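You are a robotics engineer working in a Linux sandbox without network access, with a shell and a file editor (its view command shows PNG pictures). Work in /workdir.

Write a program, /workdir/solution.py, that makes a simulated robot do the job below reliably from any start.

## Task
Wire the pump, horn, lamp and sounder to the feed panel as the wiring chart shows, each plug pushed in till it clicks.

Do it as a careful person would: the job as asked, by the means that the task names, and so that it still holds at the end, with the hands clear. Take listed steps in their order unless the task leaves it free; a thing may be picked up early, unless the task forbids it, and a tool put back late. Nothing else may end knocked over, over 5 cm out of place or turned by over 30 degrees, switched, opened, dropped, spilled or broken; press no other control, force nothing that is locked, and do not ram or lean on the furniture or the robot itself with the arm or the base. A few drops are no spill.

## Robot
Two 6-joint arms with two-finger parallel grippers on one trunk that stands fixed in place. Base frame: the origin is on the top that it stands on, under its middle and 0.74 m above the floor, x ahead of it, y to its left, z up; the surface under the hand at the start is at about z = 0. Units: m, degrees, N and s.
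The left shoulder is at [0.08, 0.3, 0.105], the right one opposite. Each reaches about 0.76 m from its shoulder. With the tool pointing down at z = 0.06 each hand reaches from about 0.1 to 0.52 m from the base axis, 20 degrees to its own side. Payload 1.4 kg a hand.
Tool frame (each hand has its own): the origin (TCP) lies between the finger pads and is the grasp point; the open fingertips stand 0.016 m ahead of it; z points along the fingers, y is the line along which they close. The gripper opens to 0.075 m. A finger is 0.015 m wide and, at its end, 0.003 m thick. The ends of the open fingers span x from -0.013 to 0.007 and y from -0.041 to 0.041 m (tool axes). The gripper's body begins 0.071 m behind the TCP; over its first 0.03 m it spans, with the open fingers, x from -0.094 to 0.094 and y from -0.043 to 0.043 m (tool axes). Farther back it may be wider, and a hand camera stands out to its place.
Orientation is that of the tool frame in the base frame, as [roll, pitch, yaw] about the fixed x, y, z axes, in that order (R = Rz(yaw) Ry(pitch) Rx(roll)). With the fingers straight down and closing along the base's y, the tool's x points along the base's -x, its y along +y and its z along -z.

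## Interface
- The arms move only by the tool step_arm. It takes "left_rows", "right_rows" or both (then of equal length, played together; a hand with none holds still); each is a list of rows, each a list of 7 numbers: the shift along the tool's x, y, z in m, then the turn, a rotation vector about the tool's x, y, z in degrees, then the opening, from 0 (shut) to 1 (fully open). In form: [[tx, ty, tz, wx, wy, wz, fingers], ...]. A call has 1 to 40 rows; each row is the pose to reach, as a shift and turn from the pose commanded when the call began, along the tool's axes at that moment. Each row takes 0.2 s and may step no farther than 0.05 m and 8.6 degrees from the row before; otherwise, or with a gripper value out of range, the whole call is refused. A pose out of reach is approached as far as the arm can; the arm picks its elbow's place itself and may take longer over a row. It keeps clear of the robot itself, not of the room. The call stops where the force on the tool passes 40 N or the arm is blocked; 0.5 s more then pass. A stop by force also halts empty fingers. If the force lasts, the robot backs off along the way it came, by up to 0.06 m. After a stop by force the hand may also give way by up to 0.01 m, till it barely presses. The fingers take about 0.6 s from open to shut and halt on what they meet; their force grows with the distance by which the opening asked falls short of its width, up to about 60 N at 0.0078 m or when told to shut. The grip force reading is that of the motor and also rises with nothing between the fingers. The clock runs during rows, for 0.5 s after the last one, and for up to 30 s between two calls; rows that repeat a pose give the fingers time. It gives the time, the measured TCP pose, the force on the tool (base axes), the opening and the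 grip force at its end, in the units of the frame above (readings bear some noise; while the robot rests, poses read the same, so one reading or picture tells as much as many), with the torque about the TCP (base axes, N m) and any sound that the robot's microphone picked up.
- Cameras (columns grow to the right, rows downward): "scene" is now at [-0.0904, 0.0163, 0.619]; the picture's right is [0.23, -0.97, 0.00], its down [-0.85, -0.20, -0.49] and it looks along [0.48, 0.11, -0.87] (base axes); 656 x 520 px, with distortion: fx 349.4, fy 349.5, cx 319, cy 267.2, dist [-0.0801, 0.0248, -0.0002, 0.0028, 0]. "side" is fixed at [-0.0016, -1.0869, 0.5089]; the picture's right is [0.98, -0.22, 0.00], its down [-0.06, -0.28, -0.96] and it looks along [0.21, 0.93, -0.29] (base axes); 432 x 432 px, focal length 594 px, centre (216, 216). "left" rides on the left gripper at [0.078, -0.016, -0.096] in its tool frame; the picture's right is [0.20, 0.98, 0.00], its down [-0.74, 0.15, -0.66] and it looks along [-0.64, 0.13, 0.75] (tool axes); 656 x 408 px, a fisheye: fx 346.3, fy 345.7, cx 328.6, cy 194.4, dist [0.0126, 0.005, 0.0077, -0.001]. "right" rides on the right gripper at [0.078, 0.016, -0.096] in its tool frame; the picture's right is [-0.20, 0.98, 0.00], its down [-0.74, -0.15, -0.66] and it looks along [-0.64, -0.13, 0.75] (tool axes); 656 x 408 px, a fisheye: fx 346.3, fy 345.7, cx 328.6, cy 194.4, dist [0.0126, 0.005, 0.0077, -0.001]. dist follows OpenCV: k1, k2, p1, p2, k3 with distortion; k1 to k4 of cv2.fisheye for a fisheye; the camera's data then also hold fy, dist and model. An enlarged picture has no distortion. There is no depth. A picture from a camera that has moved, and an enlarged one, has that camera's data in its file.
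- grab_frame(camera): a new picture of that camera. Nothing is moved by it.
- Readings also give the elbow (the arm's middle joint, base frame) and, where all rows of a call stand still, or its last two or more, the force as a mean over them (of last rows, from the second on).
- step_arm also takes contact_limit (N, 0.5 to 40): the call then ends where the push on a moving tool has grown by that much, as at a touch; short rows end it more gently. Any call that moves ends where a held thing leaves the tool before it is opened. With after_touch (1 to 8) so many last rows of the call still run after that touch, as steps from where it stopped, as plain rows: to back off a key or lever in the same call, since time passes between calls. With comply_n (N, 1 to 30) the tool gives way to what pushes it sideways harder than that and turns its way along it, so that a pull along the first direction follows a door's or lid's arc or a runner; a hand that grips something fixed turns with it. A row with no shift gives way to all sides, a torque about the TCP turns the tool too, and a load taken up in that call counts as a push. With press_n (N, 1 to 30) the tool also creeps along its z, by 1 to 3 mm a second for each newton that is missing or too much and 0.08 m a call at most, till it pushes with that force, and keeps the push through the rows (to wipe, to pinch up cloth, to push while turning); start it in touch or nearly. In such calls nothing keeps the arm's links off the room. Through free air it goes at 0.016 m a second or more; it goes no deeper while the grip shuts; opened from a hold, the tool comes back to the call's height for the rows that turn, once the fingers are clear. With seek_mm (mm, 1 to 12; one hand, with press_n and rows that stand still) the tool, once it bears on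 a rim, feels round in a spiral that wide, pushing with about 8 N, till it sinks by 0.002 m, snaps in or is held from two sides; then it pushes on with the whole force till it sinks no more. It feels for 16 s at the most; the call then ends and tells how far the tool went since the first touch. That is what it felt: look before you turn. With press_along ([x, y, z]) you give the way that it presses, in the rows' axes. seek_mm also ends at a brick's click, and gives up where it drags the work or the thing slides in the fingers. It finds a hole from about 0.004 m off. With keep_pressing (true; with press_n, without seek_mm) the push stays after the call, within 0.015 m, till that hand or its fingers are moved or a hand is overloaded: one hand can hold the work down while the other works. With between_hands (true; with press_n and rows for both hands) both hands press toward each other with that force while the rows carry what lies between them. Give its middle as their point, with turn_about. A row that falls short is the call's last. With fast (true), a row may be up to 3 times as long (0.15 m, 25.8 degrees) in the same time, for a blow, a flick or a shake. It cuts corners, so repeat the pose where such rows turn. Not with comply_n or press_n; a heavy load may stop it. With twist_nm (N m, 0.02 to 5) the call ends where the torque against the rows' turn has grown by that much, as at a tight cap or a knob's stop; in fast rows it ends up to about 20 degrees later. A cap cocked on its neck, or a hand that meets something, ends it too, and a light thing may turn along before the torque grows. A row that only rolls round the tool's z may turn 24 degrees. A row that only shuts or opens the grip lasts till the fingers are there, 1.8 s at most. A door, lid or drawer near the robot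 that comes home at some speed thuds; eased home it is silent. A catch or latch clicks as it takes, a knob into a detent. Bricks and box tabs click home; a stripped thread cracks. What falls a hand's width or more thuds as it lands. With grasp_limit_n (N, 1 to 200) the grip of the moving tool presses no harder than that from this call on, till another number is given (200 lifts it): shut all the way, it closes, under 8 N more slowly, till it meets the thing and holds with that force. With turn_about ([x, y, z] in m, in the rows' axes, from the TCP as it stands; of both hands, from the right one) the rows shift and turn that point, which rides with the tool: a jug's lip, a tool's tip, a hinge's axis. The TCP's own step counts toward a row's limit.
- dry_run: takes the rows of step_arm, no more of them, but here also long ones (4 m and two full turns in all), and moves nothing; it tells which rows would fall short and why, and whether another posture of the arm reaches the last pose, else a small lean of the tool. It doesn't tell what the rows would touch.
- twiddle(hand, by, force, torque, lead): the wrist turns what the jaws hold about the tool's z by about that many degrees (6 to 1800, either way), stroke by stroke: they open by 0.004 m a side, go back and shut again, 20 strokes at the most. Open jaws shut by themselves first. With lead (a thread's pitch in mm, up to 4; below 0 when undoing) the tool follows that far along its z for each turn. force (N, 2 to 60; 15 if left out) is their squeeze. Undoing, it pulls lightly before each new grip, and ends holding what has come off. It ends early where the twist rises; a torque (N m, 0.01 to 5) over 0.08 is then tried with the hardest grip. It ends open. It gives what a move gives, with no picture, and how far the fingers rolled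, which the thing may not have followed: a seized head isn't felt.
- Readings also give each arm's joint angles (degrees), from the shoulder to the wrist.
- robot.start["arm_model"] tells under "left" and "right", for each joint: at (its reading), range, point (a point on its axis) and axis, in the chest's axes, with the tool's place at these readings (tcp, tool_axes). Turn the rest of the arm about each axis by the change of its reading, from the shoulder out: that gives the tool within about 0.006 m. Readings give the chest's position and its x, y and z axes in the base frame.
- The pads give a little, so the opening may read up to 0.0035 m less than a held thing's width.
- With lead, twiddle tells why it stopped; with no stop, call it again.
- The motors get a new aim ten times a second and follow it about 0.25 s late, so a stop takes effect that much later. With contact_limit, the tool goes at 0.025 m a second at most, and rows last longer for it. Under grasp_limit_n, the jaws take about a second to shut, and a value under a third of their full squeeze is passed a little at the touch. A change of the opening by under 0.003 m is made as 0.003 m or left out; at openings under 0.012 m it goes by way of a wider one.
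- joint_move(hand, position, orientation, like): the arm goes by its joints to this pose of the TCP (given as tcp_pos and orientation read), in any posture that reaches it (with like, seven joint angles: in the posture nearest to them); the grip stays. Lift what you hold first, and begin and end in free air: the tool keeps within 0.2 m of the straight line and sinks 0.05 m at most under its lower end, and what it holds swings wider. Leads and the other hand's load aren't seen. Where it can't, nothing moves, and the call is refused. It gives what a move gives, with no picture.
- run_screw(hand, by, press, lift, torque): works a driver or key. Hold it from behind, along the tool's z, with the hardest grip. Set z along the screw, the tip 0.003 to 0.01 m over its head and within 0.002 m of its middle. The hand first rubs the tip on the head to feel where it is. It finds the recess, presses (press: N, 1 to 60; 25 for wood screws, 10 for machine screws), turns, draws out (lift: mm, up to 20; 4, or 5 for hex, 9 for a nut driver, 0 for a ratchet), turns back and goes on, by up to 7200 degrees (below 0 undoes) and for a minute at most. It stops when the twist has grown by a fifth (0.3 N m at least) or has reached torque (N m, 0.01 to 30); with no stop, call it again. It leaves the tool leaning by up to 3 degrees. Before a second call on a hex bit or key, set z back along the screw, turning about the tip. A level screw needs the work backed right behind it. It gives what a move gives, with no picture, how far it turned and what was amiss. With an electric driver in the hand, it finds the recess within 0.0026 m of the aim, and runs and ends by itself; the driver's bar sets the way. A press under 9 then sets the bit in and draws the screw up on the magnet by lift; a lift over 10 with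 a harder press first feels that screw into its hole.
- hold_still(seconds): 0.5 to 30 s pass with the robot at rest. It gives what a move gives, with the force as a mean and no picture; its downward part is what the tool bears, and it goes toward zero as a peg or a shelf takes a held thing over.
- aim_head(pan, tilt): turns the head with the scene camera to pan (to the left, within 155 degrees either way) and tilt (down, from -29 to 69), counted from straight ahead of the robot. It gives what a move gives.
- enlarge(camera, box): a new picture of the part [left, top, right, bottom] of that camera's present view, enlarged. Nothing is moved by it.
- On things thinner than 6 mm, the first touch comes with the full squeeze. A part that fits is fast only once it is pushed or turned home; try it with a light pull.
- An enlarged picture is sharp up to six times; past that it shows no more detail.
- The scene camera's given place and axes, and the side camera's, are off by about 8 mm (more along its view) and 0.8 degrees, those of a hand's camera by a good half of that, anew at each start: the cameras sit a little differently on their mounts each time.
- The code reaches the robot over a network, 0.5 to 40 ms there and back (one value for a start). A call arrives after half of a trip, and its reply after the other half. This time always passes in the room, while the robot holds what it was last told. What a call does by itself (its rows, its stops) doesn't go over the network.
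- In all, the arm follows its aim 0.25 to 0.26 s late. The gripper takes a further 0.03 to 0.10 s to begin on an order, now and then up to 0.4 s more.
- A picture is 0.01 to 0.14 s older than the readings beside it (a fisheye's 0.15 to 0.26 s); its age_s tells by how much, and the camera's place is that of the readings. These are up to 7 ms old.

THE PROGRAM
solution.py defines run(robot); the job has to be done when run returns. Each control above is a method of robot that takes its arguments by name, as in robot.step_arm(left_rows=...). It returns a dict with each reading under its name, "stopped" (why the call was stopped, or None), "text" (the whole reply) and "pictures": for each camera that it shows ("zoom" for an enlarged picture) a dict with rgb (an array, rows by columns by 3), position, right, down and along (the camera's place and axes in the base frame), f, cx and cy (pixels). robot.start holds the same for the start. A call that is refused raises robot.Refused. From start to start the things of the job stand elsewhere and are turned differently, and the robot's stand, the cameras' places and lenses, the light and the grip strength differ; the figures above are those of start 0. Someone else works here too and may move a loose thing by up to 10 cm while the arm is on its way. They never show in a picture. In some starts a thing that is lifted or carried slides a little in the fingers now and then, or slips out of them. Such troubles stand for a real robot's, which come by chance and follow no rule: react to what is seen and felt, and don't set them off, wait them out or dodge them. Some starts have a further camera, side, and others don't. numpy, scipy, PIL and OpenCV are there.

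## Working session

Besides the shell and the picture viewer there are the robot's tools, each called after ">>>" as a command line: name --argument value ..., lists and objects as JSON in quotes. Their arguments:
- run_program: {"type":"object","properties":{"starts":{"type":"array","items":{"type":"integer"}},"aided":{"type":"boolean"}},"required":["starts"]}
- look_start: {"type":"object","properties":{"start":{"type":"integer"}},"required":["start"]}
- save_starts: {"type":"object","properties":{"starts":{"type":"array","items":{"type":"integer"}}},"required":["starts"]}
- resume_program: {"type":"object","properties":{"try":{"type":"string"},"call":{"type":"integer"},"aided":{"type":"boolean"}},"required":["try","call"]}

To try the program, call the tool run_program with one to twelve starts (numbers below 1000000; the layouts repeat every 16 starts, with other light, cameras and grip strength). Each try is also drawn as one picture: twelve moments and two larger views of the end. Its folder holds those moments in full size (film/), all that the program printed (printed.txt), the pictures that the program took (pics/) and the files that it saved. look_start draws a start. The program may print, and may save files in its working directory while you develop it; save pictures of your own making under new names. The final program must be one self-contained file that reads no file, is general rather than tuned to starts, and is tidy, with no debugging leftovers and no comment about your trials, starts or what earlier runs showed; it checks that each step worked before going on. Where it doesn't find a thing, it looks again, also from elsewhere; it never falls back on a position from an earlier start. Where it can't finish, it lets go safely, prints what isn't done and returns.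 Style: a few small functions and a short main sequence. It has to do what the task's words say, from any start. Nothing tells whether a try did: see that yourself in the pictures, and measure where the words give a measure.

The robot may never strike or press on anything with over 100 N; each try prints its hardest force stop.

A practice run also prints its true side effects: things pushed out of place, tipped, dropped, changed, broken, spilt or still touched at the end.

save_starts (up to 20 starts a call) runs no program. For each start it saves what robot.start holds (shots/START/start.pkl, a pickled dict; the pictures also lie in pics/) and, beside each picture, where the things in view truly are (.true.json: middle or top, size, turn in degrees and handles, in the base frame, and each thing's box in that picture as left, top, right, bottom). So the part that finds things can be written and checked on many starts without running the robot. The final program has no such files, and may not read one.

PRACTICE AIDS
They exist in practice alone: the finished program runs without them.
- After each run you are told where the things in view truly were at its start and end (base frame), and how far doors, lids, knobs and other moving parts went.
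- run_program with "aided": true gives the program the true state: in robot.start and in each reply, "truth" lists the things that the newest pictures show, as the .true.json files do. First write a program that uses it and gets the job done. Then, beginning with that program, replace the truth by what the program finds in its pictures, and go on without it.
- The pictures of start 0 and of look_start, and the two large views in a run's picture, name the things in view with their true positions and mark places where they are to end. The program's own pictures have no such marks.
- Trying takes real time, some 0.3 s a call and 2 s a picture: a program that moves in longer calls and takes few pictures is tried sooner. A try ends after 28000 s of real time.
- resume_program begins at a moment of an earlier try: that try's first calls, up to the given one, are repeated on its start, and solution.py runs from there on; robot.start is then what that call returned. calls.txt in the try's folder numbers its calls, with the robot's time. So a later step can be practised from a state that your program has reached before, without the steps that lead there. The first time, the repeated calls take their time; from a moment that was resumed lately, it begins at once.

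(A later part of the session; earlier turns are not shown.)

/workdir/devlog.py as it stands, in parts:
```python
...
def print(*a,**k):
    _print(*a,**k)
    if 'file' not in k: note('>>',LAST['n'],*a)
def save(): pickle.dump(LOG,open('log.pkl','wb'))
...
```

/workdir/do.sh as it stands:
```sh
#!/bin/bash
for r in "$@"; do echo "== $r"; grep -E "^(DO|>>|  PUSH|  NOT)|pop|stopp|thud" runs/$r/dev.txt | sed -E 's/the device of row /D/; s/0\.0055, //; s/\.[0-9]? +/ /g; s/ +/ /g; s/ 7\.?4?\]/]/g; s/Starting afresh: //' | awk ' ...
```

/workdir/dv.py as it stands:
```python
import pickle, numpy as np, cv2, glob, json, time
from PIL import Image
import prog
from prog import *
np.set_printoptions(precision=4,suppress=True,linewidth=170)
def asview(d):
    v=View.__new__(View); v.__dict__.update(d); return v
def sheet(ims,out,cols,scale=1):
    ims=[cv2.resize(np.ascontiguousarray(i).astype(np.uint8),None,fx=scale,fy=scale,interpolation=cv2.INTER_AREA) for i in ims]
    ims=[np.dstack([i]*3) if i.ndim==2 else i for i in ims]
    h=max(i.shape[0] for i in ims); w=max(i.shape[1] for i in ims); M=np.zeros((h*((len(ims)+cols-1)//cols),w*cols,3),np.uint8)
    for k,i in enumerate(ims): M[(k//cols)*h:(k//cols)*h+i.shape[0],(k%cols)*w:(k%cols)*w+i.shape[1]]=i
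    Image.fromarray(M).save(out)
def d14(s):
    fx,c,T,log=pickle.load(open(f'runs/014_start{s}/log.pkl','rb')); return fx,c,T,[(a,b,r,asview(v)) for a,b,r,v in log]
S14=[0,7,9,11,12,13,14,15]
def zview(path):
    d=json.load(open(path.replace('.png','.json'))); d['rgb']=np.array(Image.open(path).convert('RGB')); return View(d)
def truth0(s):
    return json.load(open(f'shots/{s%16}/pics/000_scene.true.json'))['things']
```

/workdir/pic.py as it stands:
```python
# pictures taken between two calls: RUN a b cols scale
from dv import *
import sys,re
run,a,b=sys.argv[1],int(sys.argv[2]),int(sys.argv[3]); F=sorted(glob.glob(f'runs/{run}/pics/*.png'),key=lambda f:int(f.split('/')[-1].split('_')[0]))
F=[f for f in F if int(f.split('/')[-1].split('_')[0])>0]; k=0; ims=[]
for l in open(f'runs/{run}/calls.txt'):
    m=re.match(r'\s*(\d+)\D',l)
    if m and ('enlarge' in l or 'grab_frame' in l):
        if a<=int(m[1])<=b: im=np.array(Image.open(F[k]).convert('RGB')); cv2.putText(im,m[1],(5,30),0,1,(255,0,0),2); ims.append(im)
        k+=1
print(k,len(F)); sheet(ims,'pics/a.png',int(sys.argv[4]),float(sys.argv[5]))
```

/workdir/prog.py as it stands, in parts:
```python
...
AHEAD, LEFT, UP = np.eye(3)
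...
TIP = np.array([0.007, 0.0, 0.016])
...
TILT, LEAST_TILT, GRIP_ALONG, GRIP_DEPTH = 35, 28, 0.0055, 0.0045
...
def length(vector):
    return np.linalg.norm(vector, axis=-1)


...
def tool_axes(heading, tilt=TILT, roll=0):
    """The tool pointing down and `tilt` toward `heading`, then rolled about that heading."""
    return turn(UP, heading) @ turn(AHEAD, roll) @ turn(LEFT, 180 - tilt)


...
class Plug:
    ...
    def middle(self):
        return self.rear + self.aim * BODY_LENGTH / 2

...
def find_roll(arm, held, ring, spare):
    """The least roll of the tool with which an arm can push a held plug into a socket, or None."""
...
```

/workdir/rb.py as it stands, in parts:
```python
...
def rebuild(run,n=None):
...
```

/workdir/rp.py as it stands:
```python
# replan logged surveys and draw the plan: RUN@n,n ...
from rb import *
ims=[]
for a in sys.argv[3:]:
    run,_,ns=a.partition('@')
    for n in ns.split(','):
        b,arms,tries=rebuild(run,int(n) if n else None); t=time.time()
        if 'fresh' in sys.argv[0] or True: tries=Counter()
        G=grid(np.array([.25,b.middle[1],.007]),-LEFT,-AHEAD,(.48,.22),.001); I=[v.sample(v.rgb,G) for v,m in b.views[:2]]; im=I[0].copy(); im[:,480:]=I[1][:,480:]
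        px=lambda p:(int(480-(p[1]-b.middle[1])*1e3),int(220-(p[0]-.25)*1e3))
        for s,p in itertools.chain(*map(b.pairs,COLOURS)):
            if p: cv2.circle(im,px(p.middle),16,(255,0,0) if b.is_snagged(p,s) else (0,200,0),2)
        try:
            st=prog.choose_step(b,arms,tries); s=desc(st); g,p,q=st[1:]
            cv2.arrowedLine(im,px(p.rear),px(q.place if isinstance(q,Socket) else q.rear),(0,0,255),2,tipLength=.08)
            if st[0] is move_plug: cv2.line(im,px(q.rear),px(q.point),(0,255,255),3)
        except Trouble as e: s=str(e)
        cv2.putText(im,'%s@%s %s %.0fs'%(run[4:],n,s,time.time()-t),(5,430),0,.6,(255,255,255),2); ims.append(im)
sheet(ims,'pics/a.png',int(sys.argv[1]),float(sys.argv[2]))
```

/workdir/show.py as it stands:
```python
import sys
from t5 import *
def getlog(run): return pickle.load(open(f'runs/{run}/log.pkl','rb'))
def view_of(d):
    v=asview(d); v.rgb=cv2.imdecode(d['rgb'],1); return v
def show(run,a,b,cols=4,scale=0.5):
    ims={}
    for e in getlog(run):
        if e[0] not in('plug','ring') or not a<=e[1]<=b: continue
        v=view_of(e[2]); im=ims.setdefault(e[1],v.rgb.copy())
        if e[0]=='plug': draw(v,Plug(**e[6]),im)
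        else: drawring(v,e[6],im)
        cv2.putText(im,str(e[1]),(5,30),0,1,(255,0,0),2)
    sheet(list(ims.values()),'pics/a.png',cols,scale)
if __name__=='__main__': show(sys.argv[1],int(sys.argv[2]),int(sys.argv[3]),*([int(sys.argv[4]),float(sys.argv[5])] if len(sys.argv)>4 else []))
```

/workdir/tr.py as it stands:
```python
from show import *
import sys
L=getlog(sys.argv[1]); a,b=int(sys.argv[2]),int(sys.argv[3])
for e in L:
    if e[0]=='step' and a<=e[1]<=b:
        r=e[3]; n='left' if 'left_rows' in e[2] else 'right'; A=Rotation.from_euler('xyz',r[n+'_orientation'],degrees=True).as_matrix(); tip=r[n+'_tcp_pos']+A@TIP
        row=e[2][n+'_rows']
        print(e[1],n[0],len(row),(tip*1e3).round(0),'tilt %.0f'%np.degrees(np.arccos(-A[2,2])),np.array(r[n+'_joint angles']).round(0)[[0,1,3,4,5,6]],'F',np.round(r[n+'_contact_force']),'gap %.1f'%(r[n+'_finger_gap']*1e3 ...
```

```bash
cd /workdir && ./do.sh 026_start20 | head -50; awk '/^DO 102/,/^DO 176/' runs/026_start17/dev.txt | cut -c1-170; grep -B6 "made out" runs/026_start26/dev.txt | cut -c1-170; cat sh2.py; python3 sh2.py 4 0.55 026_start17@106,109,111,113,129,141,159,162
```

```text
== 026_start20

DO 49 move_plug brown left (0.011, 0, 10, 0) [250 288] 112 -> [264 319] 72 7s dry-0 T109
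>> 53 the brown lead is not where it was seen.
DO 72 move_plug purple left (0.004, 0, 25, 0) [ 189 -133] -105 -> [ 274 -120] -5 12s dry-0 T156
DO 118 plug_in purple right (20, 35, 0) [ 255 -145] -53 -> D4 6s dry-0 T271 P4
DO 171 plug_in brown left (-20, 35, 0) [241 282] 90 -> D3 3s dry-0 T399 P3
DO 230 move_plug orange right (0.004, 0, 25, 0) [194 200] 98 -> [251 194] 38 7s dry-0 T532
DO 270 plug_in grey left (0, 35, 0) [ 118 -179] -90 -> D2 4s dry-0 T669 P5
DO 334 move_plug orange left (0.004, 0, 10, 0) [214 212] 82 -> [286 240] 63 8s dry-0 T798
DO 371 plug_in orange left (0, 35, 0) [298 265] 68 -> D1 3s dry-0 T884 P4
DO 426 plug_in purple right (0, 35, 0) [260 121] 75 -> feed 4 5s dry-0 T1013 P4
DO 483 plug_in grey right (0, 35, 0) [148 211] 98 -> feed 2 9s dry-0 T1180 P5
DO 560 move_plug orange left (0.011, 0, 25, -22) [342 185] 0 -> [315 155] 0 4s dry-0 T1409
 # 578 [] stopped in row 4 (left hand): the force on the tool passed its limit at 45 N (the readings are from after the stop); the commanded pose is n
>> 578 the left arm was stopped: stopped in row 4 (left hand): the force on the tool passed its limit at 45 N (the readings are from after the stop); 
 # 579 ['heard: pop'] None
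 NOT SHOWN D1 orange
DO 599 plug_in orange left (0, 35, 0) [346 229] 7 -> D1 1s dry-0 T1477 P3
DO 669 pull_cable orange left (0, 0, 30, 0) [289 197 2.2] 30 -> [289 277 2.2] 30 2s dry-0 T1631
 # 690 ['heard: pop'] None
 NOT SHOWN D1 orange
DO 713 plug_in orange left (0, 35, 0) [351 319] 7 -> D1 5s dry-0 T1716
 # 733 ['heard: pop'] None
>> 751 the socket's ring cannot be made out.
 NOT SHOWN D3 brown
DO 790 plug_in brown left (10, 35, -8) [357 373] 30 -> D3 1s dry-0 T1918
>> 794 the brown lead is not where it was seen.
DO 828 move_plug brown left (0.011, 0, 40, -12) [357 373] 30 -> [313 373] 30 6s dry-1 T2007
>> 832 the brown lead is not where it was seen.
DO 858 plug_in brown left (10, 35, -8) [357 373] 30 -> D3 2s dry-1 T2091
>> 862 the brown lead is not where it was seen.
DO 892 pull_cable brown left (0, 180, 30, 0) [234 171 2.2] 78 -> [164 131 2.2] 78 3s dry-1 T2170
DO 935 move_plug orange left (0.011, 0, 25, 0) [314 309] 0 -> [315 279] 0 4s dry-1 T2245
DO 977 plug_in orange left (0, 35, 0) [321 304] 0 -> D1 2s dry-1 T2304 P3
DO 1039 plug_in brown left (0, 35, 0) [281 352] 45 -> D3 4s dry-2 T2402 P3
DO 1095 plug_in orange left (0, 35, 0) [ 230 -135] -67 -> feed 1 1s dry-2 T2500 P5
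DO 1153 pull_cable brown left (0, 180, 30, 0) [207 79 2.2] 114 -> [207 159 2.2] 114 3s dry-2 T2633
DO 1215 move_plug brown left (0.004, 0, 25, -22) [342 310] 0 -> [295 340] 0 3s dry-4 T2801
>> 1219 the brown lead is not where it was seen.
DO 1248 move_plug brown left (0.004, 0, 25, -22) [342 311] 0 -> [295 341] 0 3s dry-6 T2878
>> 1252 the brown lead is not where it was seen.
DO 1281 move_plug brown left (0.004, 0, 25, -22) [342 311] 0 -> [295 341] 0 3s dry-8 T2960
>> 1285 the brown lead is not where it was seen.
DO 1314 move_plug brown left (0.004, 0, 25, -22) [342 312] 0 -> [295 342] 0 4s dry-10 T3041
>> 1318 the brown lead is not where it was seen.
DO 1347 move_plug brown left (0.004, 0, 25, -22) [342 311] 0 -> [295 341] 0 3s dry-12 T3122
>> 1351 the brown lead is not where it was seen.
DO 1380 move_plug brown left (0.004, 0, 25, -22) [342 310] 0 -> [295 340] 0 3s dry-14 T3190
>> 1384 the brown lead is not where it was seen.
DO 102 plug_in brown left (0.0055, -10, 35, -8) [353.9 318.2   7.4] 90 -> the device of row 3 5s dry-0 T238
  fit 106 brown 0.43 moved [-0.   7.7 -3.4] hd 89.4 pitch -0.6 | est-true [ 3.4 -0.1 -1.4] 88 0
  fit 109 brown 0.29 moved [-1.   2.5 -0.3] hd 89.5 pitch 0.7 | est-true [ 2.3  2.3 -1.5] 88 0
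  fit 113 brown 0.23 moved [-0.8  1.5 -2.5] hd 86.2 pitch -4.0 | est-true [ 2.4  3.8 -5.1] 88 0
>> 113 Starting afresh: the brown plug cannot be made out.
DO 125 move_plug brown left (0.018, 0, 25, -12) [353.9 318.2   7.4] 90 -> [260.  378.2   7.4] 90 4s dry-0 T278
  fit 129 brown 0.54 moved [-0.   1.4 -5. ] hd 89.5 pitch 0.6 | est-true [ 4.1  1.5 -2.7] 88 0
  fit 132 brown 0.44 moved [-1.8  1.   1.8] hd 90.0 pitch -0.1 | est-true [ 2.2  2.6 -1.1] 88 0
  fit 134 brown 0.32 moved [0.2 0.3 1.6] hd 89.8 pitch -3.2 | est-true [ 2.4  2.9 -0.2] 88 0
  fit 141 brown 0.24 moved [-1.3  0.4  0.6] hd 90.0 pitch -6.4 | est-true [ 1.1  3.2 -0.4] 88 0
>> 141 Starting afresh: the brown plug cannot be made out.
DO 155 plug_in brown left (0.0055, -10, 35, -8) [353.9 318.2   7.4] 90 -> the device of row 3 6s dry-0 T330
  fit 159 brown 0.42 moved [-0.9  5.5 -2.4] hd 89.3 pitch -0.8 | est-true [ 3.  -1.6 -0.4] 88 0
  fit 162 brown 0.26 moved [-1.   1.6  0. ] hd 89.5 pitch 0.0 | est-true [ 1.9 -0.1 -0.2] 88 0
>> 162 Starting afresh: the brown plug cannot be made out.
DO 176 move_plug brown left (0.018, 0, 25, -12) [353.9 318.2   7.4] 90 -> [260.  378.2   7.4] 90 6s dry-0 T373
   # 91 ['heard: snap'] None
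  PUSH 82 4 True
DO 101 plug_in brown left (0.0055, 0, 35, 0) [300.8 383.9   7.4] 98 -> the device of row 3 4s dry-0 T247
  fit 105 brown 0.55 moved [  1.2 -10.1   6.6] hd 98.3 pitch -0.4 | est-true [-5.3  1.2 -4.9] 98 0
  fit 108 brown 0.55 moved [3.1 0.6 0.3] hd 98.4 pitch -0.7 | est-true [-2.2  1.8 -4.7] 98 0
  fit 112 brown 0.26 moved [ 0.4 -1.2 -0.3] hd 97.6 pitch 0.5 | est-true [-1.6  0.7 -4.7] 98 0
>> 112 Starting afresh: the brown plug cannot be made out.
# overlays of logged fits: RUN@n ... 
from show import *
ims=[]
for a in sys.argv[3:]:
    run,ns=a.split('@'); L=getlog(run)
    for n in map(int,ns.split(',')):
        for e in L:
            if e[1]==n and e[0] in('plug','ring','skew'):
                v=view_of(e[2]); im=v.rgb.copy()
                if e[0]=='plug': draw(v,Plug(**e[6]),im)
                if e[0]=='ring': drawring(v,e[6],im)
                cv2.putText(im,'%s %d'%(run[4:],n),(5,30),0,1,(255,0,0),2); ims.append(im)
sheet(ims,'pics/a.png',int(sys.argv[1]),float(sys.argv[2]))
```

View /workdir/pics/a.png

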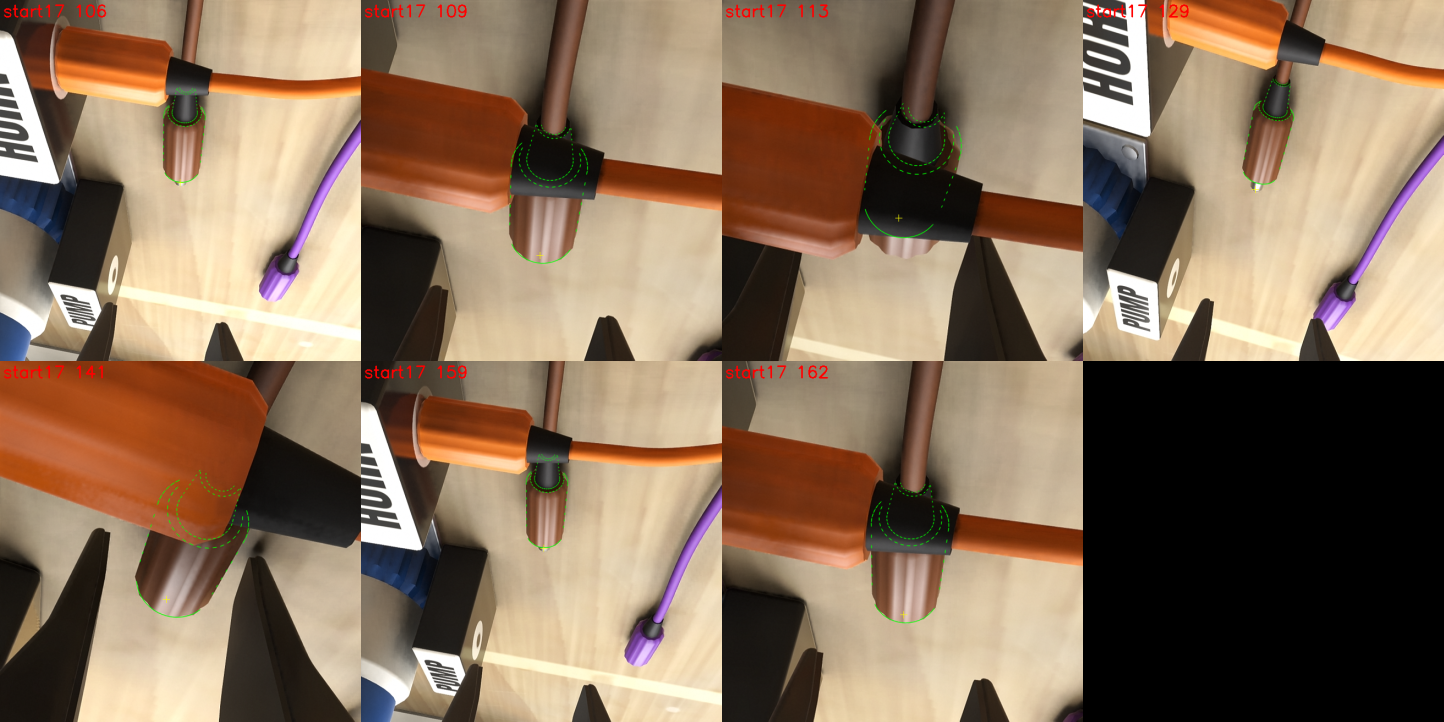

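```bash
cd /workdir && python3 rp.py 2 0.8 026_start20@560,713,1153,1215 026_start17@911,974 026_start22@602,725 026_start25@666
```

```text
(no output)
```

View /workdir/pics/a.png

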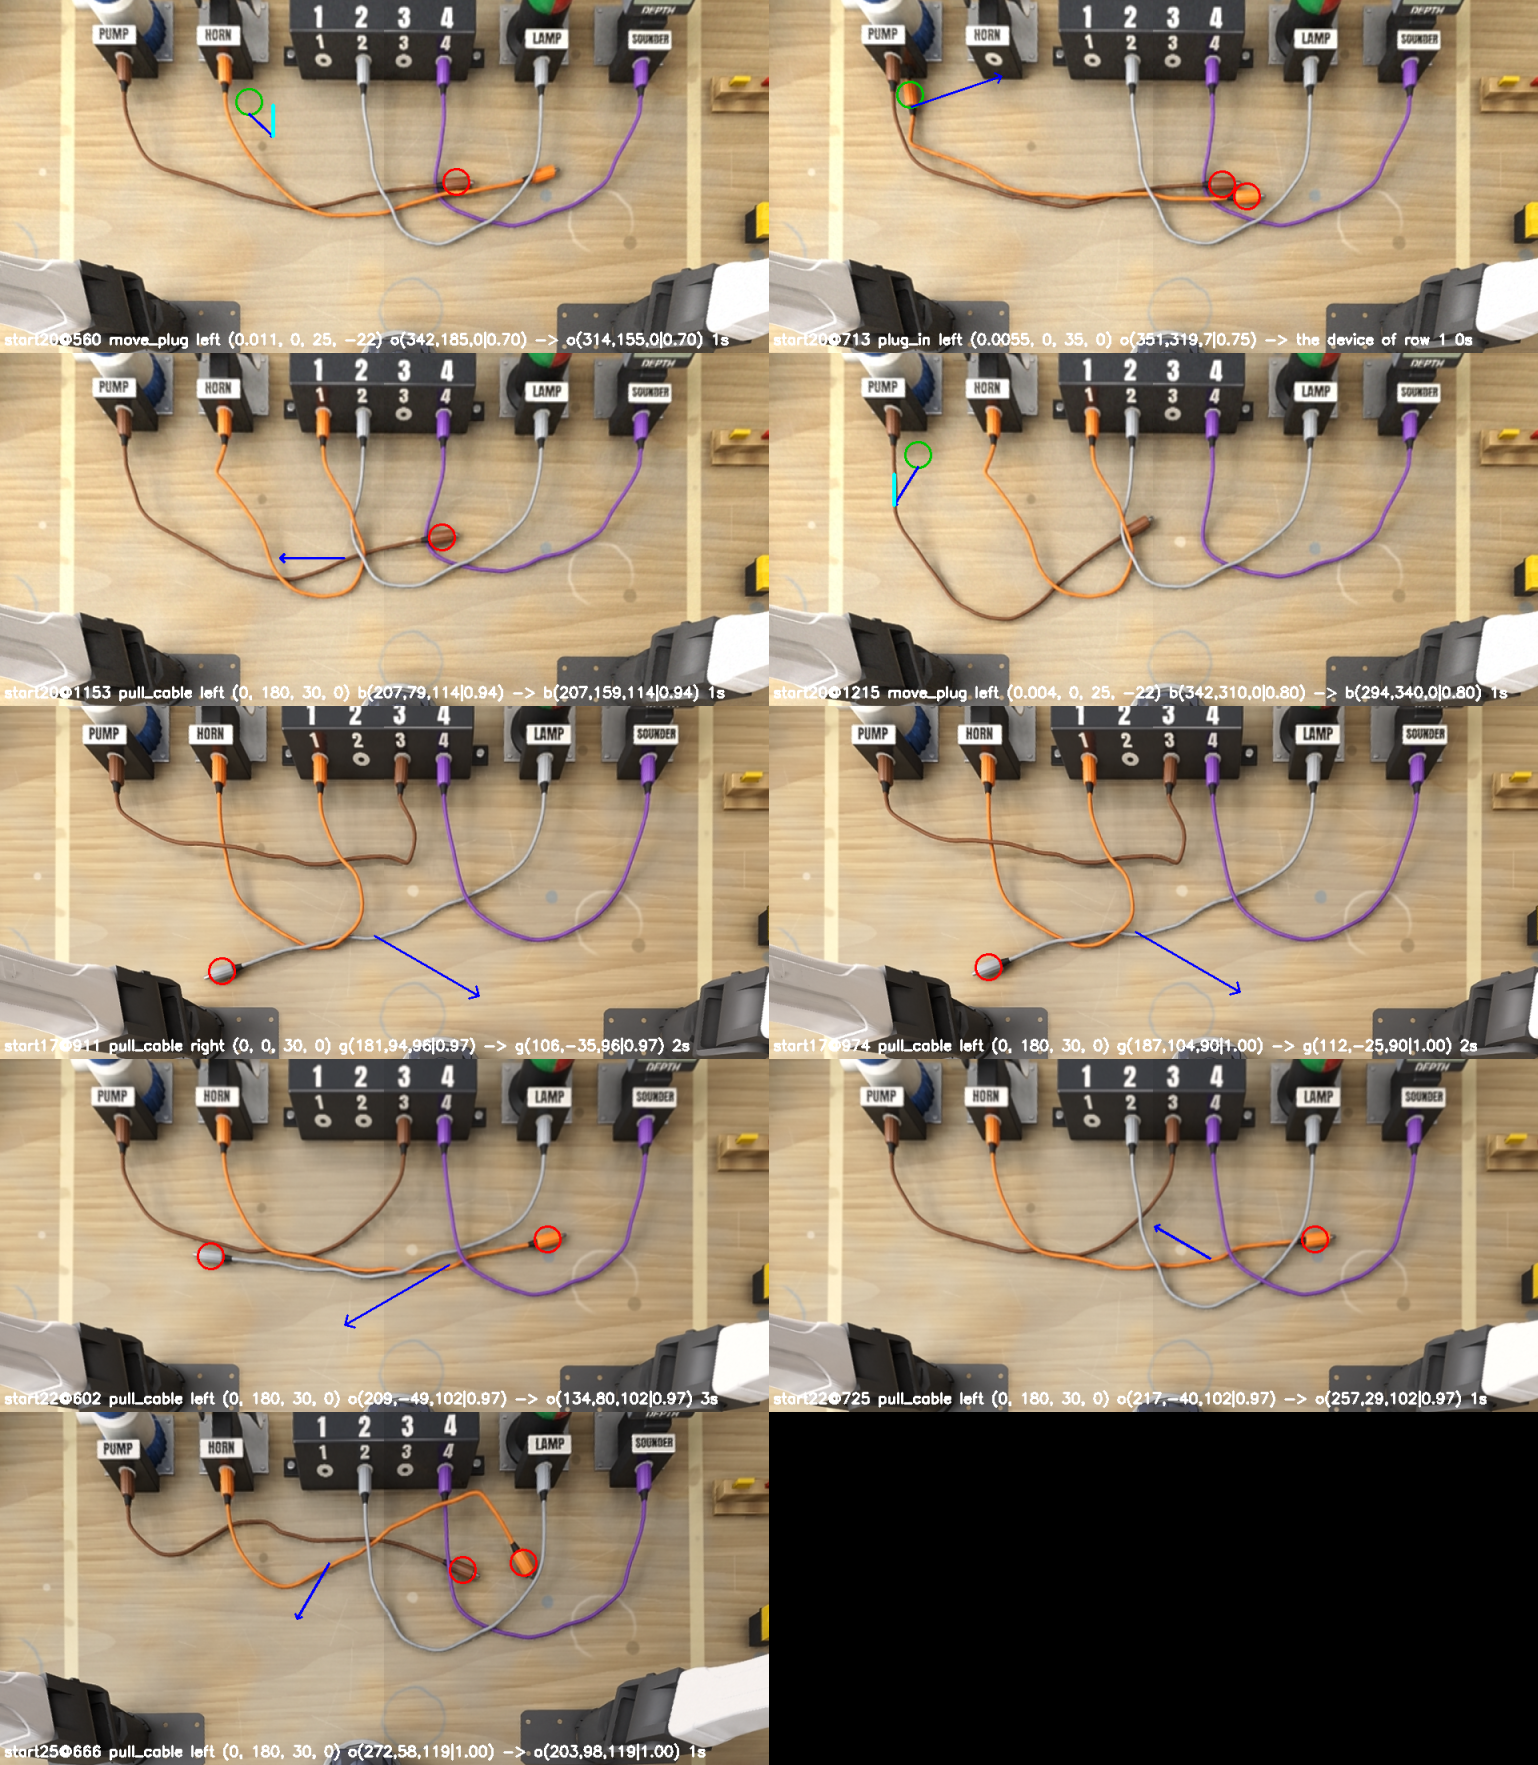

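```bash
cd /workdir && python3 tr.py 026_start17 913 934 | cut -c1-110; python3 tr.py 026_start22 604 627 | cut -c1-110;  python3 tr.py 026_start22 642 659 | cut -c1-110; ./do.sh 026_start31 026_start29 026_start27; python3 pic.py 026_start17 914 921 4 0.5; cp pics/a.png pics/b.png; python3 pic.py 026_start22 605 648 4 0.5; python3 -c "
from PIL import Image
a,b=Image.open('pics/b.png'),Image.open('pics/a.png'); c=Image.new('RGB',(max(a.width,b.width),a.height+b.height)); c.paste(a,(0,0)); c.paste(b,(0,a.height)); c.save('pics/a.png')"
```

```text
914 r 22 [153.  78.  97.] tilt 29 [ 74.  10.  98.  45.  79. -20.] F [-1. -6. -3.] gap 25.5
917 r 5 [166. 103.  55.] tilt 30 [ 73.  16. 101.  35.  78. -21.] F [-2. -1.  2.] gap 25.5
920 r 3 [169. 105.  39.] tilt 30 [ 72.  18. 102.  33.  78. -21.] F [-0. -0.  2.] gap 25.5
921 r 2 [168. 115.  31.] tilt 30 [ 73.  20. 100.  32.  78. -21.] F [-2. -6. -1.] gap 25.5
922 r 2 [168. 118.  34.] tilt 30 [ 73.  20. 100.  32.  78. -21.] F [-1. -5. -1.] gap 25.5
923 r 2 [168. 117.  32.] tilt 30 [ 73.  20. 100.  32.  78. -21.] F [ 1. -0. -0.] gap 25.5
924 r 2 [168. 117.  32.] tilt 30 [ 73.  20. 100.  32.  78. -21.] F [0. 0. 3.] gap 25.5
925 r 2 [168. 117.  30.] tilt 30 [ 73.  20. 101.  31.  78. -21.] F [ 0. -0.  3.] gap 25.5
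926 r 2 [168. 117.  27.] tilt 30 [ 73.  20. 101.  31.  78. -21.] F [ 0. -1.  3.] gap 25.5
927 r 2 [168. 117.  25.] tilt 30 [ 73.  20. 102.  30.  78. -21.] F [0. 1. 2.] gap 25.5
928 r 2 [168. 117.  22.] tilt 30 [ 73.  21. 102.  30.  78. -21.] F [ 0. -1.  3.] gap 25.5
929 r 2 [167. 117.  20.] tilt 30 [ 73.  21. 102.  29.  78. -21.] F [0. 0. 4.] gap 25.5
930 r 2 [167. 118.  17.] tilt 30 [ 73.  21. 103.  28.  78. -21.] F [ 0. -0.  4.] gap 25.5
931 r 2 [168. 118.  16.] tilt 30 [ 73.  21. 103.  28.  78. -21.] F [0. 0. 4.] gap 25.5
932 r 1 [168. 117.  15.] tilt 31 [ 73.  21. 103.  27.  78. -21.] F [0. 1. 6.] gap 0.0
933 r 1 [163. 117.  16.] tilt 31 [ 73.  21. 103.  28.  77. -20.] F [-0.  1.  7.] gap 25.7
934 r 1 [163. 117.  16.] tilt 31 [ 73.  21. 103.  28.  77. -20.] F [-0.  2.  7.] gap 25.7
605 l 20 [207. -30.  97.] tilt 29 [ 64.   3. 106.  43.  83. -12.] F [-2.  6. -2.] gap 26.5
608 l 5 [211. -55.  54.] tilt 30 [ 65.   8. 110.  32.  83. -11.] F [ 2. -1.  2.] gap 26.5
611 l 3 [211. -59.  40.] tilt 30 [ 66.  10. 111.  29.  83. -11.] F [1. 1. 2.] gap 26.5
612 l 2 [213. -67.  30.] tilt 30 [ 66.  13. 111.  27.  83. -11.] F [-2.  6. -0.] gap 26.5
613 l 2 [215. -72.  34.] tilt 31 [ 66.  13. 110.  27.  83. -11.] F [-2.  6. -1.] gap 26.5
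614 l 2 [215. -71.  34.] tilt 31 [ 66.  13. 110.  27.  83. -11.] F [ 2. -3.  2.] gap 26.5
615 l 2 [214. -68.  31.] tilt 30 [ 66.  13. 110.  27.  83. -11.] F [ 1. -1.  2.] gap 26.5
616 l 2 [214. -69.  29.] tilt 30 [ 66.  13. 110.  27.  83. -11.] F [1. 1. 2.] gap 26.5
617 l 2 [214. -69.  27.] tilt 30 [ 66.  13. 111.  26.  83. -11.] F [1. 0. 3.] gap 26.5
618 l 2 [215. -68.  24.] tilt 30 [ 66.  13. 112.  26.  83. -11.] F [-0. -0.  3.] gap 26.5
619 l 2 [215. -69.  22.] tilt 30 [ 66.  14. 112.  25.  83. -11.] F [-0. -0.  3.] gap 26.5
620 l 2 [215. -70.  19.] tilt 30 [ 66.  14. 112.  25.  83. -11.] F [-0. -0.  2.] gap 26.5
621 l 2 [215. -69.  16.] tilt 30 [ 66.  14. 112.  24.  83. -11.] F [-1.  0.  2.] gap 26.5
622 l 2 [215. -68.  13.] tilt 30 [ 66.  14. 113.  23.  83. -11.] F [-1.  0.  2.] gap 26.5
623 l 2 [215. -68.  12.] tilt 30 [ 66.  14. 113.  23.  84. -11.] F [-1. -1.  5.] gap 26.5
624 l 2 [215. -68.  11.] tilt 30 [ 66.  14. 113.  23.  84. -11.] F [ 0.  0. 12.] gap 26.2
625 l 1 [220. -70.  11.] tilt 31 [ 66.  14. 113.  22.  84. -11.] F [-0.  4.  7.] gap 0.0
626 l 1 [223. -71.  13.] tilt 31 [ 66.  14. 113.  22.  85. -11.] F [ 2. -3.  2.] gap 26.0
627 l 1 [223. -71.  13.] tilt 31 [ 66.  14. 113.  22.  85. -11.] F [ 2. -2.  2.] gap 26.0
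643 r 6 [216. -63.  49.] tilt 31 [ 49.  -8. 126.  42.  66. -50.] F [ 0. -0.  2.] gap 25.5
646 r 4 [209. -61.  34.] tilt 30 [ 50.  -7. 130.  38.  66. -48.] F [ 1. -0.  2.] gap 25.5
647 r 2 [207. -52.  28.] tilt 30 [ 52.  -6. 130.  36.  67. -46.] F [ 0. -1.  2.] gap 25.5
648 r 2 [207. -52.  27.] tilt 30 [ 52.  -6. 130.  36.  67. -46.] F [-1. -2.  1.] gap 25.5
649 r 2 [208. -51.  26.] tilt 30 [ 52.  -5. 130.  35.  67. -46.] F [ 0. -1.  2.] gap 25.5
650 r 2 [208. -52.  24.] tilt 30 [ 52.  -5. 130.  35.  67. -46.] F [ 1. -0.  3.] gap 25.5
651 r 2 [207. -51.  21.] tilt 30 [ 52.  -5. 131.  34.  67. -46.] F [ 1. -0.  2.] gap 25.5
652 r 2 [208. -52.  18.] tilt 30 [ 52.  -5. 131.  33.  67. -46.] F [ 0. -0.  3.] gap 25.5
653 r 2 [208. -52.  16.] tilt 30 [ 52.  -4. 131.  33.  67. -46.] F [-1. -1.  1.] gap 25.5
654 r 2 [208. -51.  13.] tilt 30 [ 52.  -4. 132.  32.  67. -46.] F [-1. -1.  3.] gap 25.5
655 r 2 [208. -51.  11.] tilt 30 [ 52.  -4. 132.  31.  67. -46.] F [ 0. -2.  2.] gap 25.5
656 r 2 [207. -51.   9.] tilt 30 [ 52.  -4. 132.  31.  67. -46.] F [-1. -3. 11.] gap 25.5
657 r 1 [214. -47.  10.] tilt 31 [ 52.  -4. 133.  29.  68. -46.] F [-0. -2.  8.] gap 0.0
658 r 1 [204. -50.   9.] tilt 30 [ 52.  -4. 132.  31.  67. -45.] F [-4. -6.  9.] gap 25.7
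659 r 1 [204. -50.   9.] tilt 30 [ 52.  -4. 132.  31.  67. -45.] F [-2. -1. 11.] gap 25.7
== 026_start31

DO 53 pull_cable brown right (0, 0, 30, 0) [332 31 2.2] 72 -> [182 31 2.2] 72 16s dry-0 T113
DO 93 plug_in orange left (-20, 35, 0) [282 332] 90 -> D1 4s dry-0 T208 P3
DO 170 move_plug purple left (0.004, 0, 25, 0) [ 223 -212] -90 -> [ 293 -145] -30 12s dry-0 T320
DO 214 plug_in purple right (0, 35, 0) [ 289 -160] -45 -> D4 3s dry-0 T425 P3
DO 312 move_plug brown right (0.004, 0, 25, 0) [170 85] 128 -> [294 100] -12 22s dry-0 T584
DO 354 plug_in brown left (0, 35, 0) [291 120] 23 -> D3 3s dry-0 T701 P3
DO 416 plug_in orange left (0, 35, 0) [ 240 -200] -75 -> feed 1 7s dry-9 T826 P4
DO 488 move_plug grey left (0.004, 0, 40, -22) [ 131 -227] -90 -> [ 305 -256] -70 14s dry-14 T963
>> 505 the fingers did not get round the grey plug.
DO 525 move_plug grey left (0.004, 0, 40, -12) [ 132 -227] -90 -> [ 305 -256] -70 14s dry-16 T1024
>> 542 the fingers did not get round the grey plug.
DO 557 pull_cable grey left (0, 180, 30, 0) [ 130 -148 2.2] 96 -> [ 280 -148 2.2] 96 13s dry-17 T1087
>> 574 the fingers do not hold the grey lead as they should.
DO 595 plug_in brown left (0, 35, 0) [ 245 -122] -83 -> feed 3 16s dry-19 T1156 P5
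DO 669 pull_cable grey left (0, 180, 30, 0) [141 -61 2.2] 78 -> [291 -61 2.2] 78 15s dry-25 T1319
DO 732 pull_cable grey right (0, 0, 30, 0) [ 266 -150 2.2] 66 -> [ 346 -150 2.2] 66 17s dry-25 T1434
DO 772 plug_in grey right (20, 35, 0) [ 341 -239] -90 -> D2 2s dry-25 T1505 P3
DO 825 plug_in grey right (0, 35, 0) [ 91 138] 98 -> feed 2 3s dry-25 T1615 P5
DO 881 pull_cable purple left (0, 180, 30, 0) [186 21 2.2] 102 -> [146 -47 2.2] 102 2s dry-25 T1725
DO 929 pull_cable purple left (0, 180, 30, 0) [141 -79 2.2] 78 -> [ 141 -159 2.2] 78 2s dry-25 T1804
DO 989 pull_cable purple left (0, 180, 30, 0) [ 129 -118 2.2] 66 -> [ 169 -188 2.2] 66 7s dry-37 T1886
DO 1062 move_plug purple right (0.018, 0, 10, -12) [ 168 -130] 53 -> [229 -70] 53 10s dry-59 T1982
DO 1103 plug_in purple right (10, 35, 8) [223 -79] 53 -> feed 4 2s dry-64 T2057 P4
>> 1156 All plugs are seated.
== 026_start29

DO 52 plug_in orange right (-10, 35, -8) [374 123] 90 -> D1 7s dry-0 T112
>> 76 the orange plug cannot be brought to its socket as it is held.
DO 106 plug_in orange right (0, 35, 0) [383 116] 60 -> D1 5s dry-0 T258
>> 128 the orange plug cannot be brought to its socket as it is held.
DO 156 move_plug orange left (0.011, 0, 40, 0) [386 109] 45 -> [273 105] 25 4s dry-0 T365
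DO 205 move_plug orange left (0.011, 0, 25, 0) [271 125] 53 -> [269 155] 53 7s dry-0 T478
DO 249 plug_in orange right (0, 35, 0) [269 159] 53 -> D1 7s dry-0 T572
>> 272 the orange plug cannot be brought to its socket as it is held.
DO 298 pull_cable orange left (0, 180, 30, 0) [252 89 2.2] 102 -> [172 89 2.2] 102 5s dry-0 T690
DO 349 move_plug brown left (0.011, 0, 10, 0) [328 214] 90 -> [349 240] 50 5s dry-0 T781
DO 389 plug_in brown left (0, 35, 0) [354 248] 60 -> D3 4s dry-0 T878 P4
DO 449 move_plug orange left (0.018, 0, 10, 0) [193 160] 53 -> [229 160] 53 8s dry-0 T1016
DO 493 plug_in orange right (0, 35, 0) [230 166] 53 -> D1 6s dry-0 T1119
>> 516 the orange plug cannot be brought to its socket as it is held.
DO 542 pull_cable orange left (0, 180, 30, 0) [211 116 2.2] 102 -> [211 266 2.2] 102 6s dry-0 T1250
DO 586 plug_in purple right (10, 35, 0) [ 344 -126] -53 -> D4 4s dry-0 T1366
>> 600 the fingers did not get round the purple plug.
DO 612 move_plug purple right (0.018, 0, 25, 0) [ 345 -126] -53 -> [352 -92] -33 5s dry-0 T1432
DO 658 plug_in purple right (0, 35, 0) [ 355 -101] -38 -> D4 3s dry-0 T1514 P4
DO 742 move_plug grey left (0.004, 0, 40, 0) [ 129 -214] -98 -> [ 235 -139] 2 19s dry-1 T1655
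DO 786 plug_in grey right (0, 35, 0) [ 235 -148] -22 -> D2 5s dry-1 T1759 P4
DO 849 plug_in orange left (0, 35, 0) [233 322] 60 -> D1 8s dry-2 T1873 P3
DO 918 plug_in orange left (0, 35, 0) [ 345 -194] -67 -> feed 1 1s dry-2 T2052 P4
DO 971 plug_in brown left (0, 35, 0) [ 301 -119] -83 -> feed 3 3s dry-2 T2175 P5
DO 1029 pull_cable purple left (0, 180, 30, 0) [254 24 2.2] 96 -> [254 -55 2.2] 96 4s dry-2 T2296
DO 1076 pull_cable grey left (0, 180, 30, 0) [200 26 2.2] 90 -> [131 -13 2.2] 90 6s dry-2 T2379
DO 1118 plug_in grey right (0, 35, 8) [167 119] 68 -> feed 2 2s dry-2 T2440 P4
DO 1173 pull_cable purple right (0, 0, 30, 0) [ 202 -148 2.2] 90 -> [ 332 -223 2.2] 90 2s dry-2 T2541
DO 1225 plug_in purple right (0, 35, 0) [327 -31] 45 -> feed 4 3s dry-2 T2664 P4
>> 1279 All plugs are seated.
== 026_start27

DO 44 plug_in orange left (-10, 35, -8) [385 230] 90 -> D1 4s dry-0 T100 P3
DO 95 plug_in brown left (-20, 35, 0) [352 223] 90 -> D3 3s dry-0 T244 P3
DO 165 plug_in orange right (0, 35, 0) [ 384 -175] -60 -> feed 1 1s dry-0 T426 P5
DO 225 move_plug purple right (0.011, 0, 10, 0) [ 166 -350] -90 -> [ 200 -380] -90 4s dry-0 T553
>> 232 a pose is out of the right arm's reach.
DO 240 plug_in grey right (20, 35, 0) [ 234 -278] -75 -> D2 4s dry-3 T594 P3
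DO 298 move_plug purple right (0.011, 0, 10, 0) [ 166 -350] -90 -> [ 200 -380] -90 7s dry-5 T736
>> 305 a pose is out of the right arm's reach.
DO 318 pull_cable purple right (0, 0, 10, 0) [ 166 -238 2.2] 96 -> [ 296 -313 2.2] 96 7s dry-11 T775
DO 348 plug_in purple right (0, 35, 0) [ 279 -436] -98 -> D4 2s dry-12 T847 P3
DO 405 plug_in brown left (0, 35, 0) [ 331 -128] -83 -> feed 3 3s dry-12 T976 P5
DO 464 pull_cable purple left (0, 180, 30, 0) [226 -24 2.2] 90 -> [306 -24 2.2] 90 10s dry-12 T1114
DO 508 pull_cable purple right (0, 0, 30, 0) [296 -29 2.2] 66 -> [256 -98 2.2] 66 9s dry-12 T1225
DO 545 plug_in purple right (0, 35, 0) [271 -47] 60 -> feed 4 4s dry-12 T1318 P4
DO 601 plug_in grey right (0, 35, 0) [205 139] 82 -> feed 2 4s dry-12 T1448 P5
>> 657 All plugs are seated.
174 174
141 141
```

View /workdir/pics/a.png

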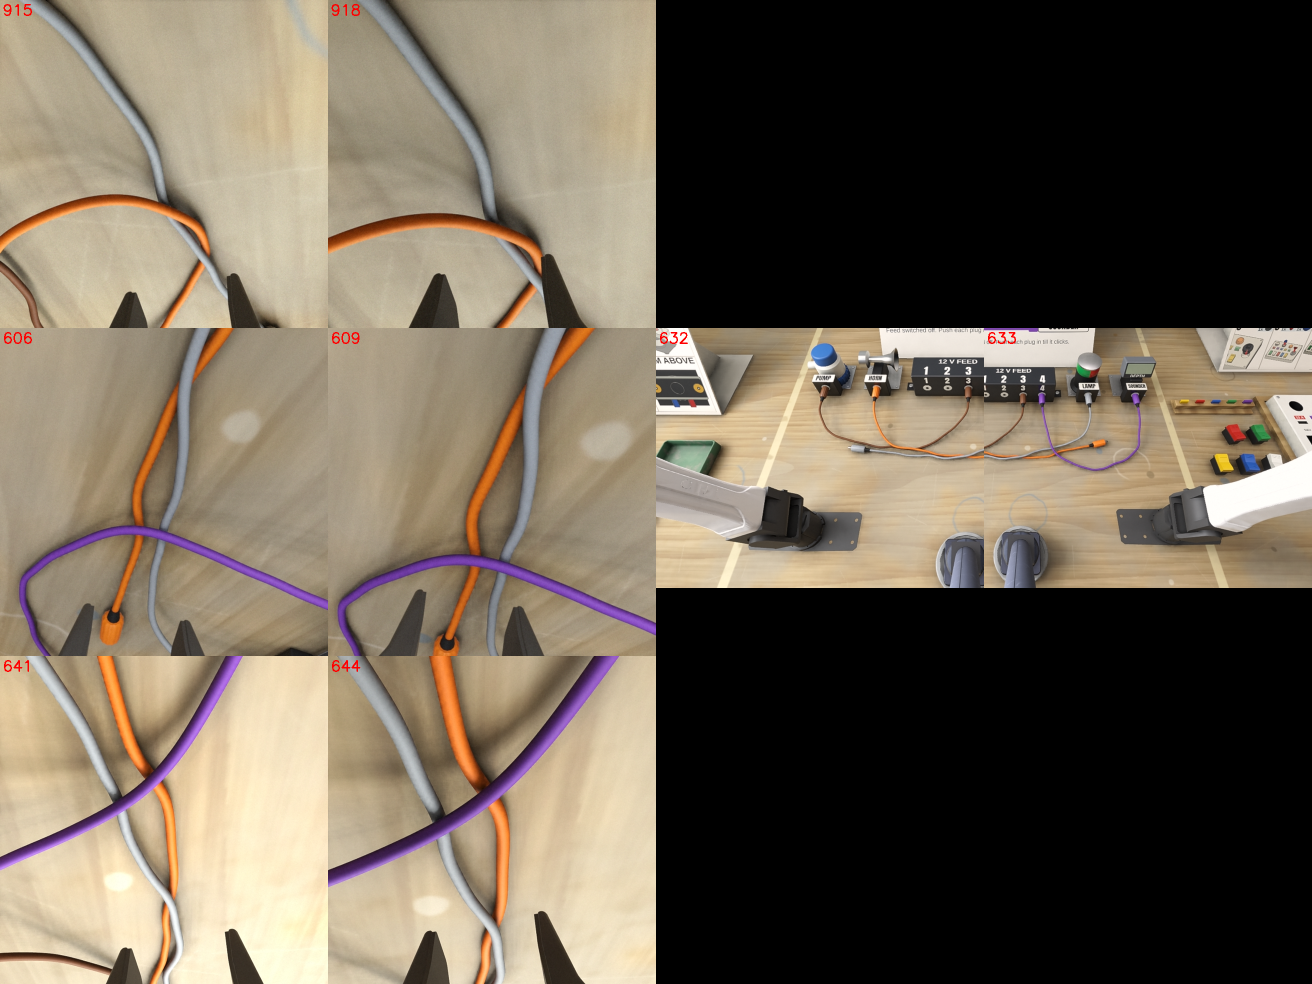

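```bash
cd /workdir && cat > t22.py <<'E'
# height at which the fingers shut
from show import *
for run in sys.argv[1:]:
    L=getlog(run); prev={}; out={'left':[],'right':[]}
    for e in L:
        if e[0]!='step': continue
        r=e[3]; n='left' if 'left_rows' in e[2] else 'right'; A=Rotation.from_euler('xyz',r[n+'_orientation'],degrees=True).as_matrix(); tip=r[n+'_tcp_pos']+A@TIP
        o=e[2][n+'_rows'][-1][6]
        if n in prev and (o==0)!=(prev[n][0]==0) and prev[n][1][2]<.02: out[n].append('%d%s(%d,%d)z%d F%d%s'%(e[1],'' if o==0 else 'open',*(prev[n][1]*1e3),prev[n][2],' g%.1f'%(r[n+'_finger_gap']*1e3) if o==0 else ''))
        prev[n]=(o,tip,r[n+'_contact_force'][2])
    for n in out: print(run,n,' | '.join(out[n]))
E
python3 t22.py 026_start{17,22,31}
```

```text
026_start17 left 62(342,388)z3 F18 g12.7 | 224(314,-82)z3 F9 g13.0 | 242open(280,-132)z4 F11 | 443(331,-179)z8 F6 g13.5 | 504(305,224)z1 F8 g2.5 | 520open(265,157)z0 F12 | 546(163,-210)z8 F5 g13.5 | 608(261,199)z0 F9 g2.7 | 624open(261,49)z0 F13 | 647(249,-142)z11 F2 g12.5 | 716(242,70)z3 F15 g2.2 | 730open(317,-36)z2 F11 | 764(345,225)z2 F13 g13.2 | 828(199,-31)z3 F14 g3.0 | 842open(163,-97)z5 F9 | 996(184,81)z2 F13 g1.5 | 1009open(111,-45)z4 F13
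026_start17 right 300(270,-111)z0 F7 g12.5 | 868(144,123)z14 F2 g12.5 | 932(167,117)z15 F3 g0.0 | 933open(167,117)z15 F6 | 963(175,118)z14 F10 g0.0 | 964open(182,123)z15 F5 | 1034(178,147)z14 F7 g12.5
026_start22 left 69(313,225)z0 F4 g13.5 | 89open(292,246)z0 F9 | 113(298,254)z1 F10 g12.7 | 177(323,133)z0 F12 g12.7 | 197open(289,158)z0 F11 | 225(287,162)z4 F11 g12.7 | 281(174,-148)z11 F3 g13.5 | 336(306,-89)z8 F3 g13.0 | 404(131,-230)z17 F7 g12.7 | 421open(137,-224)z14 F8 | 464(140,-224)z15 F3 g13.5 | 478open(265,-243)z14 F7 | 625(214,-68)z11 F11 g0.0 | 626open(220,-70)z11 F6 | 742(244,-188)z11 F2 g12.5 | 750open(227,-86)z10 F26 | 789(158,9)z6 F8 g2.5 | 806open(84,143)z3 F12 | 838(124,27)z9 F6 g12.5
026_start22 right 505(264,-226)z0 F15 g13.2 | 562(140,98)z10 F4 g12.7 | 657(207,-50)z9 F10 g0.0 | 658open(213,-46)z10 F7 | 682(213,239)z15 F2 g12.7
026_start31 left 111(279,309)z1 F13 g12.5 | 189(208,-224)z12 F6 g12.8 | 206open(274,-163)z12 F2 | 371(272,96)z4 F10 g12.5 | 436(225,-212)z13 F8 g12.8 | 612(230,-135)z11 F9 g12.5 | 692(122,-100)z10 F10 g2.2 | 709open(280,-98)z8 F9 | 905(176,-20)z9 F9 g2.2 | 920open(141,-84)z10 F12 | 952(124,-116)z10 F12 g2.2 | 967open(131,-195)z12 F8 | 1013(106,-152)z11 F12 g2.6 | 1027open(154,-223)z12 F9
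026_start31 right 73(322,0)z-4 F11 g1.3 | 85open(174,-6)z-3 F9 | 230(281,-169)z0 F1 g12.8 | 259open(357,-338)z17 F0 | 331(174,60)z0 F2 g12.8 | 346open(279,80)z1 F7 | 751(247,-178)z-4 F9 g3.3 | 764open(334,-186)z-5 F13 | 789(339,-247)z-1 F10 g12.8 | 842(98,116)z0 F4 g12.8 | 1077(172,-143)z2 F13 g13.2 | 1090open(228,-93)z1 F11 | 1120(218,-96)z-3 F5 g12.8
```

```bash
cd /workdir && cat > t23.py <<'E'
from rb import *
import glob
print(open('runs/026_start29/dev.txt').read().split('DO 106')[0][-700:])
for run in sorted(glob.glob('runs/026_start*')):
    run=run.split('/')[1]; b,arms,tries=rebuild(run,0); out=[]
    for s in b.sockets:
        for arm in s.tilts:
            ring=s.place+arm.offset; res=''
            for tilt in (23,27,31,35,39,43):
                axes=tool_axes(0,tilt); held=Plug('',(GRIP_DEPTH*UP-GRIP_ALONG*AHEAD)@axes,AHEAD@axes)
                res+='x' if find_roll(arm,held,ring,0.004) is None else '.'
            if 'x' in res: out.append('%s%d %s d%.2f %s'%(arm.name[0],s.tilts[arm],s.name[-5:],length(ring-arm.pivots[0]),res))
    print(run,'%.2f %.2f'%tuple(b.middle[:2]),out)
E
python3 t23.py
```

```text
5', 'l35', 'l35r35', 'r35']
DO 52 plug_in orange right (0.0055, -10, 35, -8) [374.6 123.6   7.4] 90 -> the device of row 1 7s dry-0 T112
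  fit 56 orange 0.59 moved [ 1.6  2.3 -2.2] hd 94.1 pitch 1.9 | est-true [ 4.8 18.1  7.6] 92 0
  fit 59 orange 0.60 moved [-2.4 -1.7 -0.8] hd 94.2 pitch 2.1 | est-true [ 2.4 16.4  6.9] 92 0
  fit 63 orange 0.57 moved [-2.1 -0.6  0.5] hd 94.2 pitch 2.4 | est-true [ 0.3 15.8  7.4] 92 0
  fit 70 orange 0.55 moved [-0.6 -0.7 -0.9] hd 94.0 pitch 2.2 | est-true [-0.3 15.1  6.5] 92 0
  fit 76 orange 0.55 moved [ 1.1 -0.5  0.1] hd 0.9 pitch -20.8 | est-true [-1.1 10.3  0.9] 0 -23
>> 76 Starting afresh: the orange plug cannot be brought to its socket as it is held.

026_start17 0.38 0.07 []
026_start18 0.45 0.03 []
026_start19 0.43 -0.01 ['r35 row 1 d0.59 xx....']
026_start20 0.37 0.02 []
026_start22 0.37 0.02 ['l35 row 2 d0.58 x.....']
026_start23 0.37 0.02 []
026_start24 0.32 0.02 ['r35 row 1 d0.58 xx....', 'l28 row 3 d0.26 ...xxx', 'r28 row 4 d0.26 .....x']
026_start25 0.38 -0.02 []
026_start26 0.39 0.13 ['r35 eed 1 d0.59 xx....', 'l35 row 4 d0.58 x.....']
026_start27 0.43 -0.04 []
026_start29 0.42 -0.02 ['r35 row 1 d0.60 xxx...']
026_start31 0.38 -0.02 []
```

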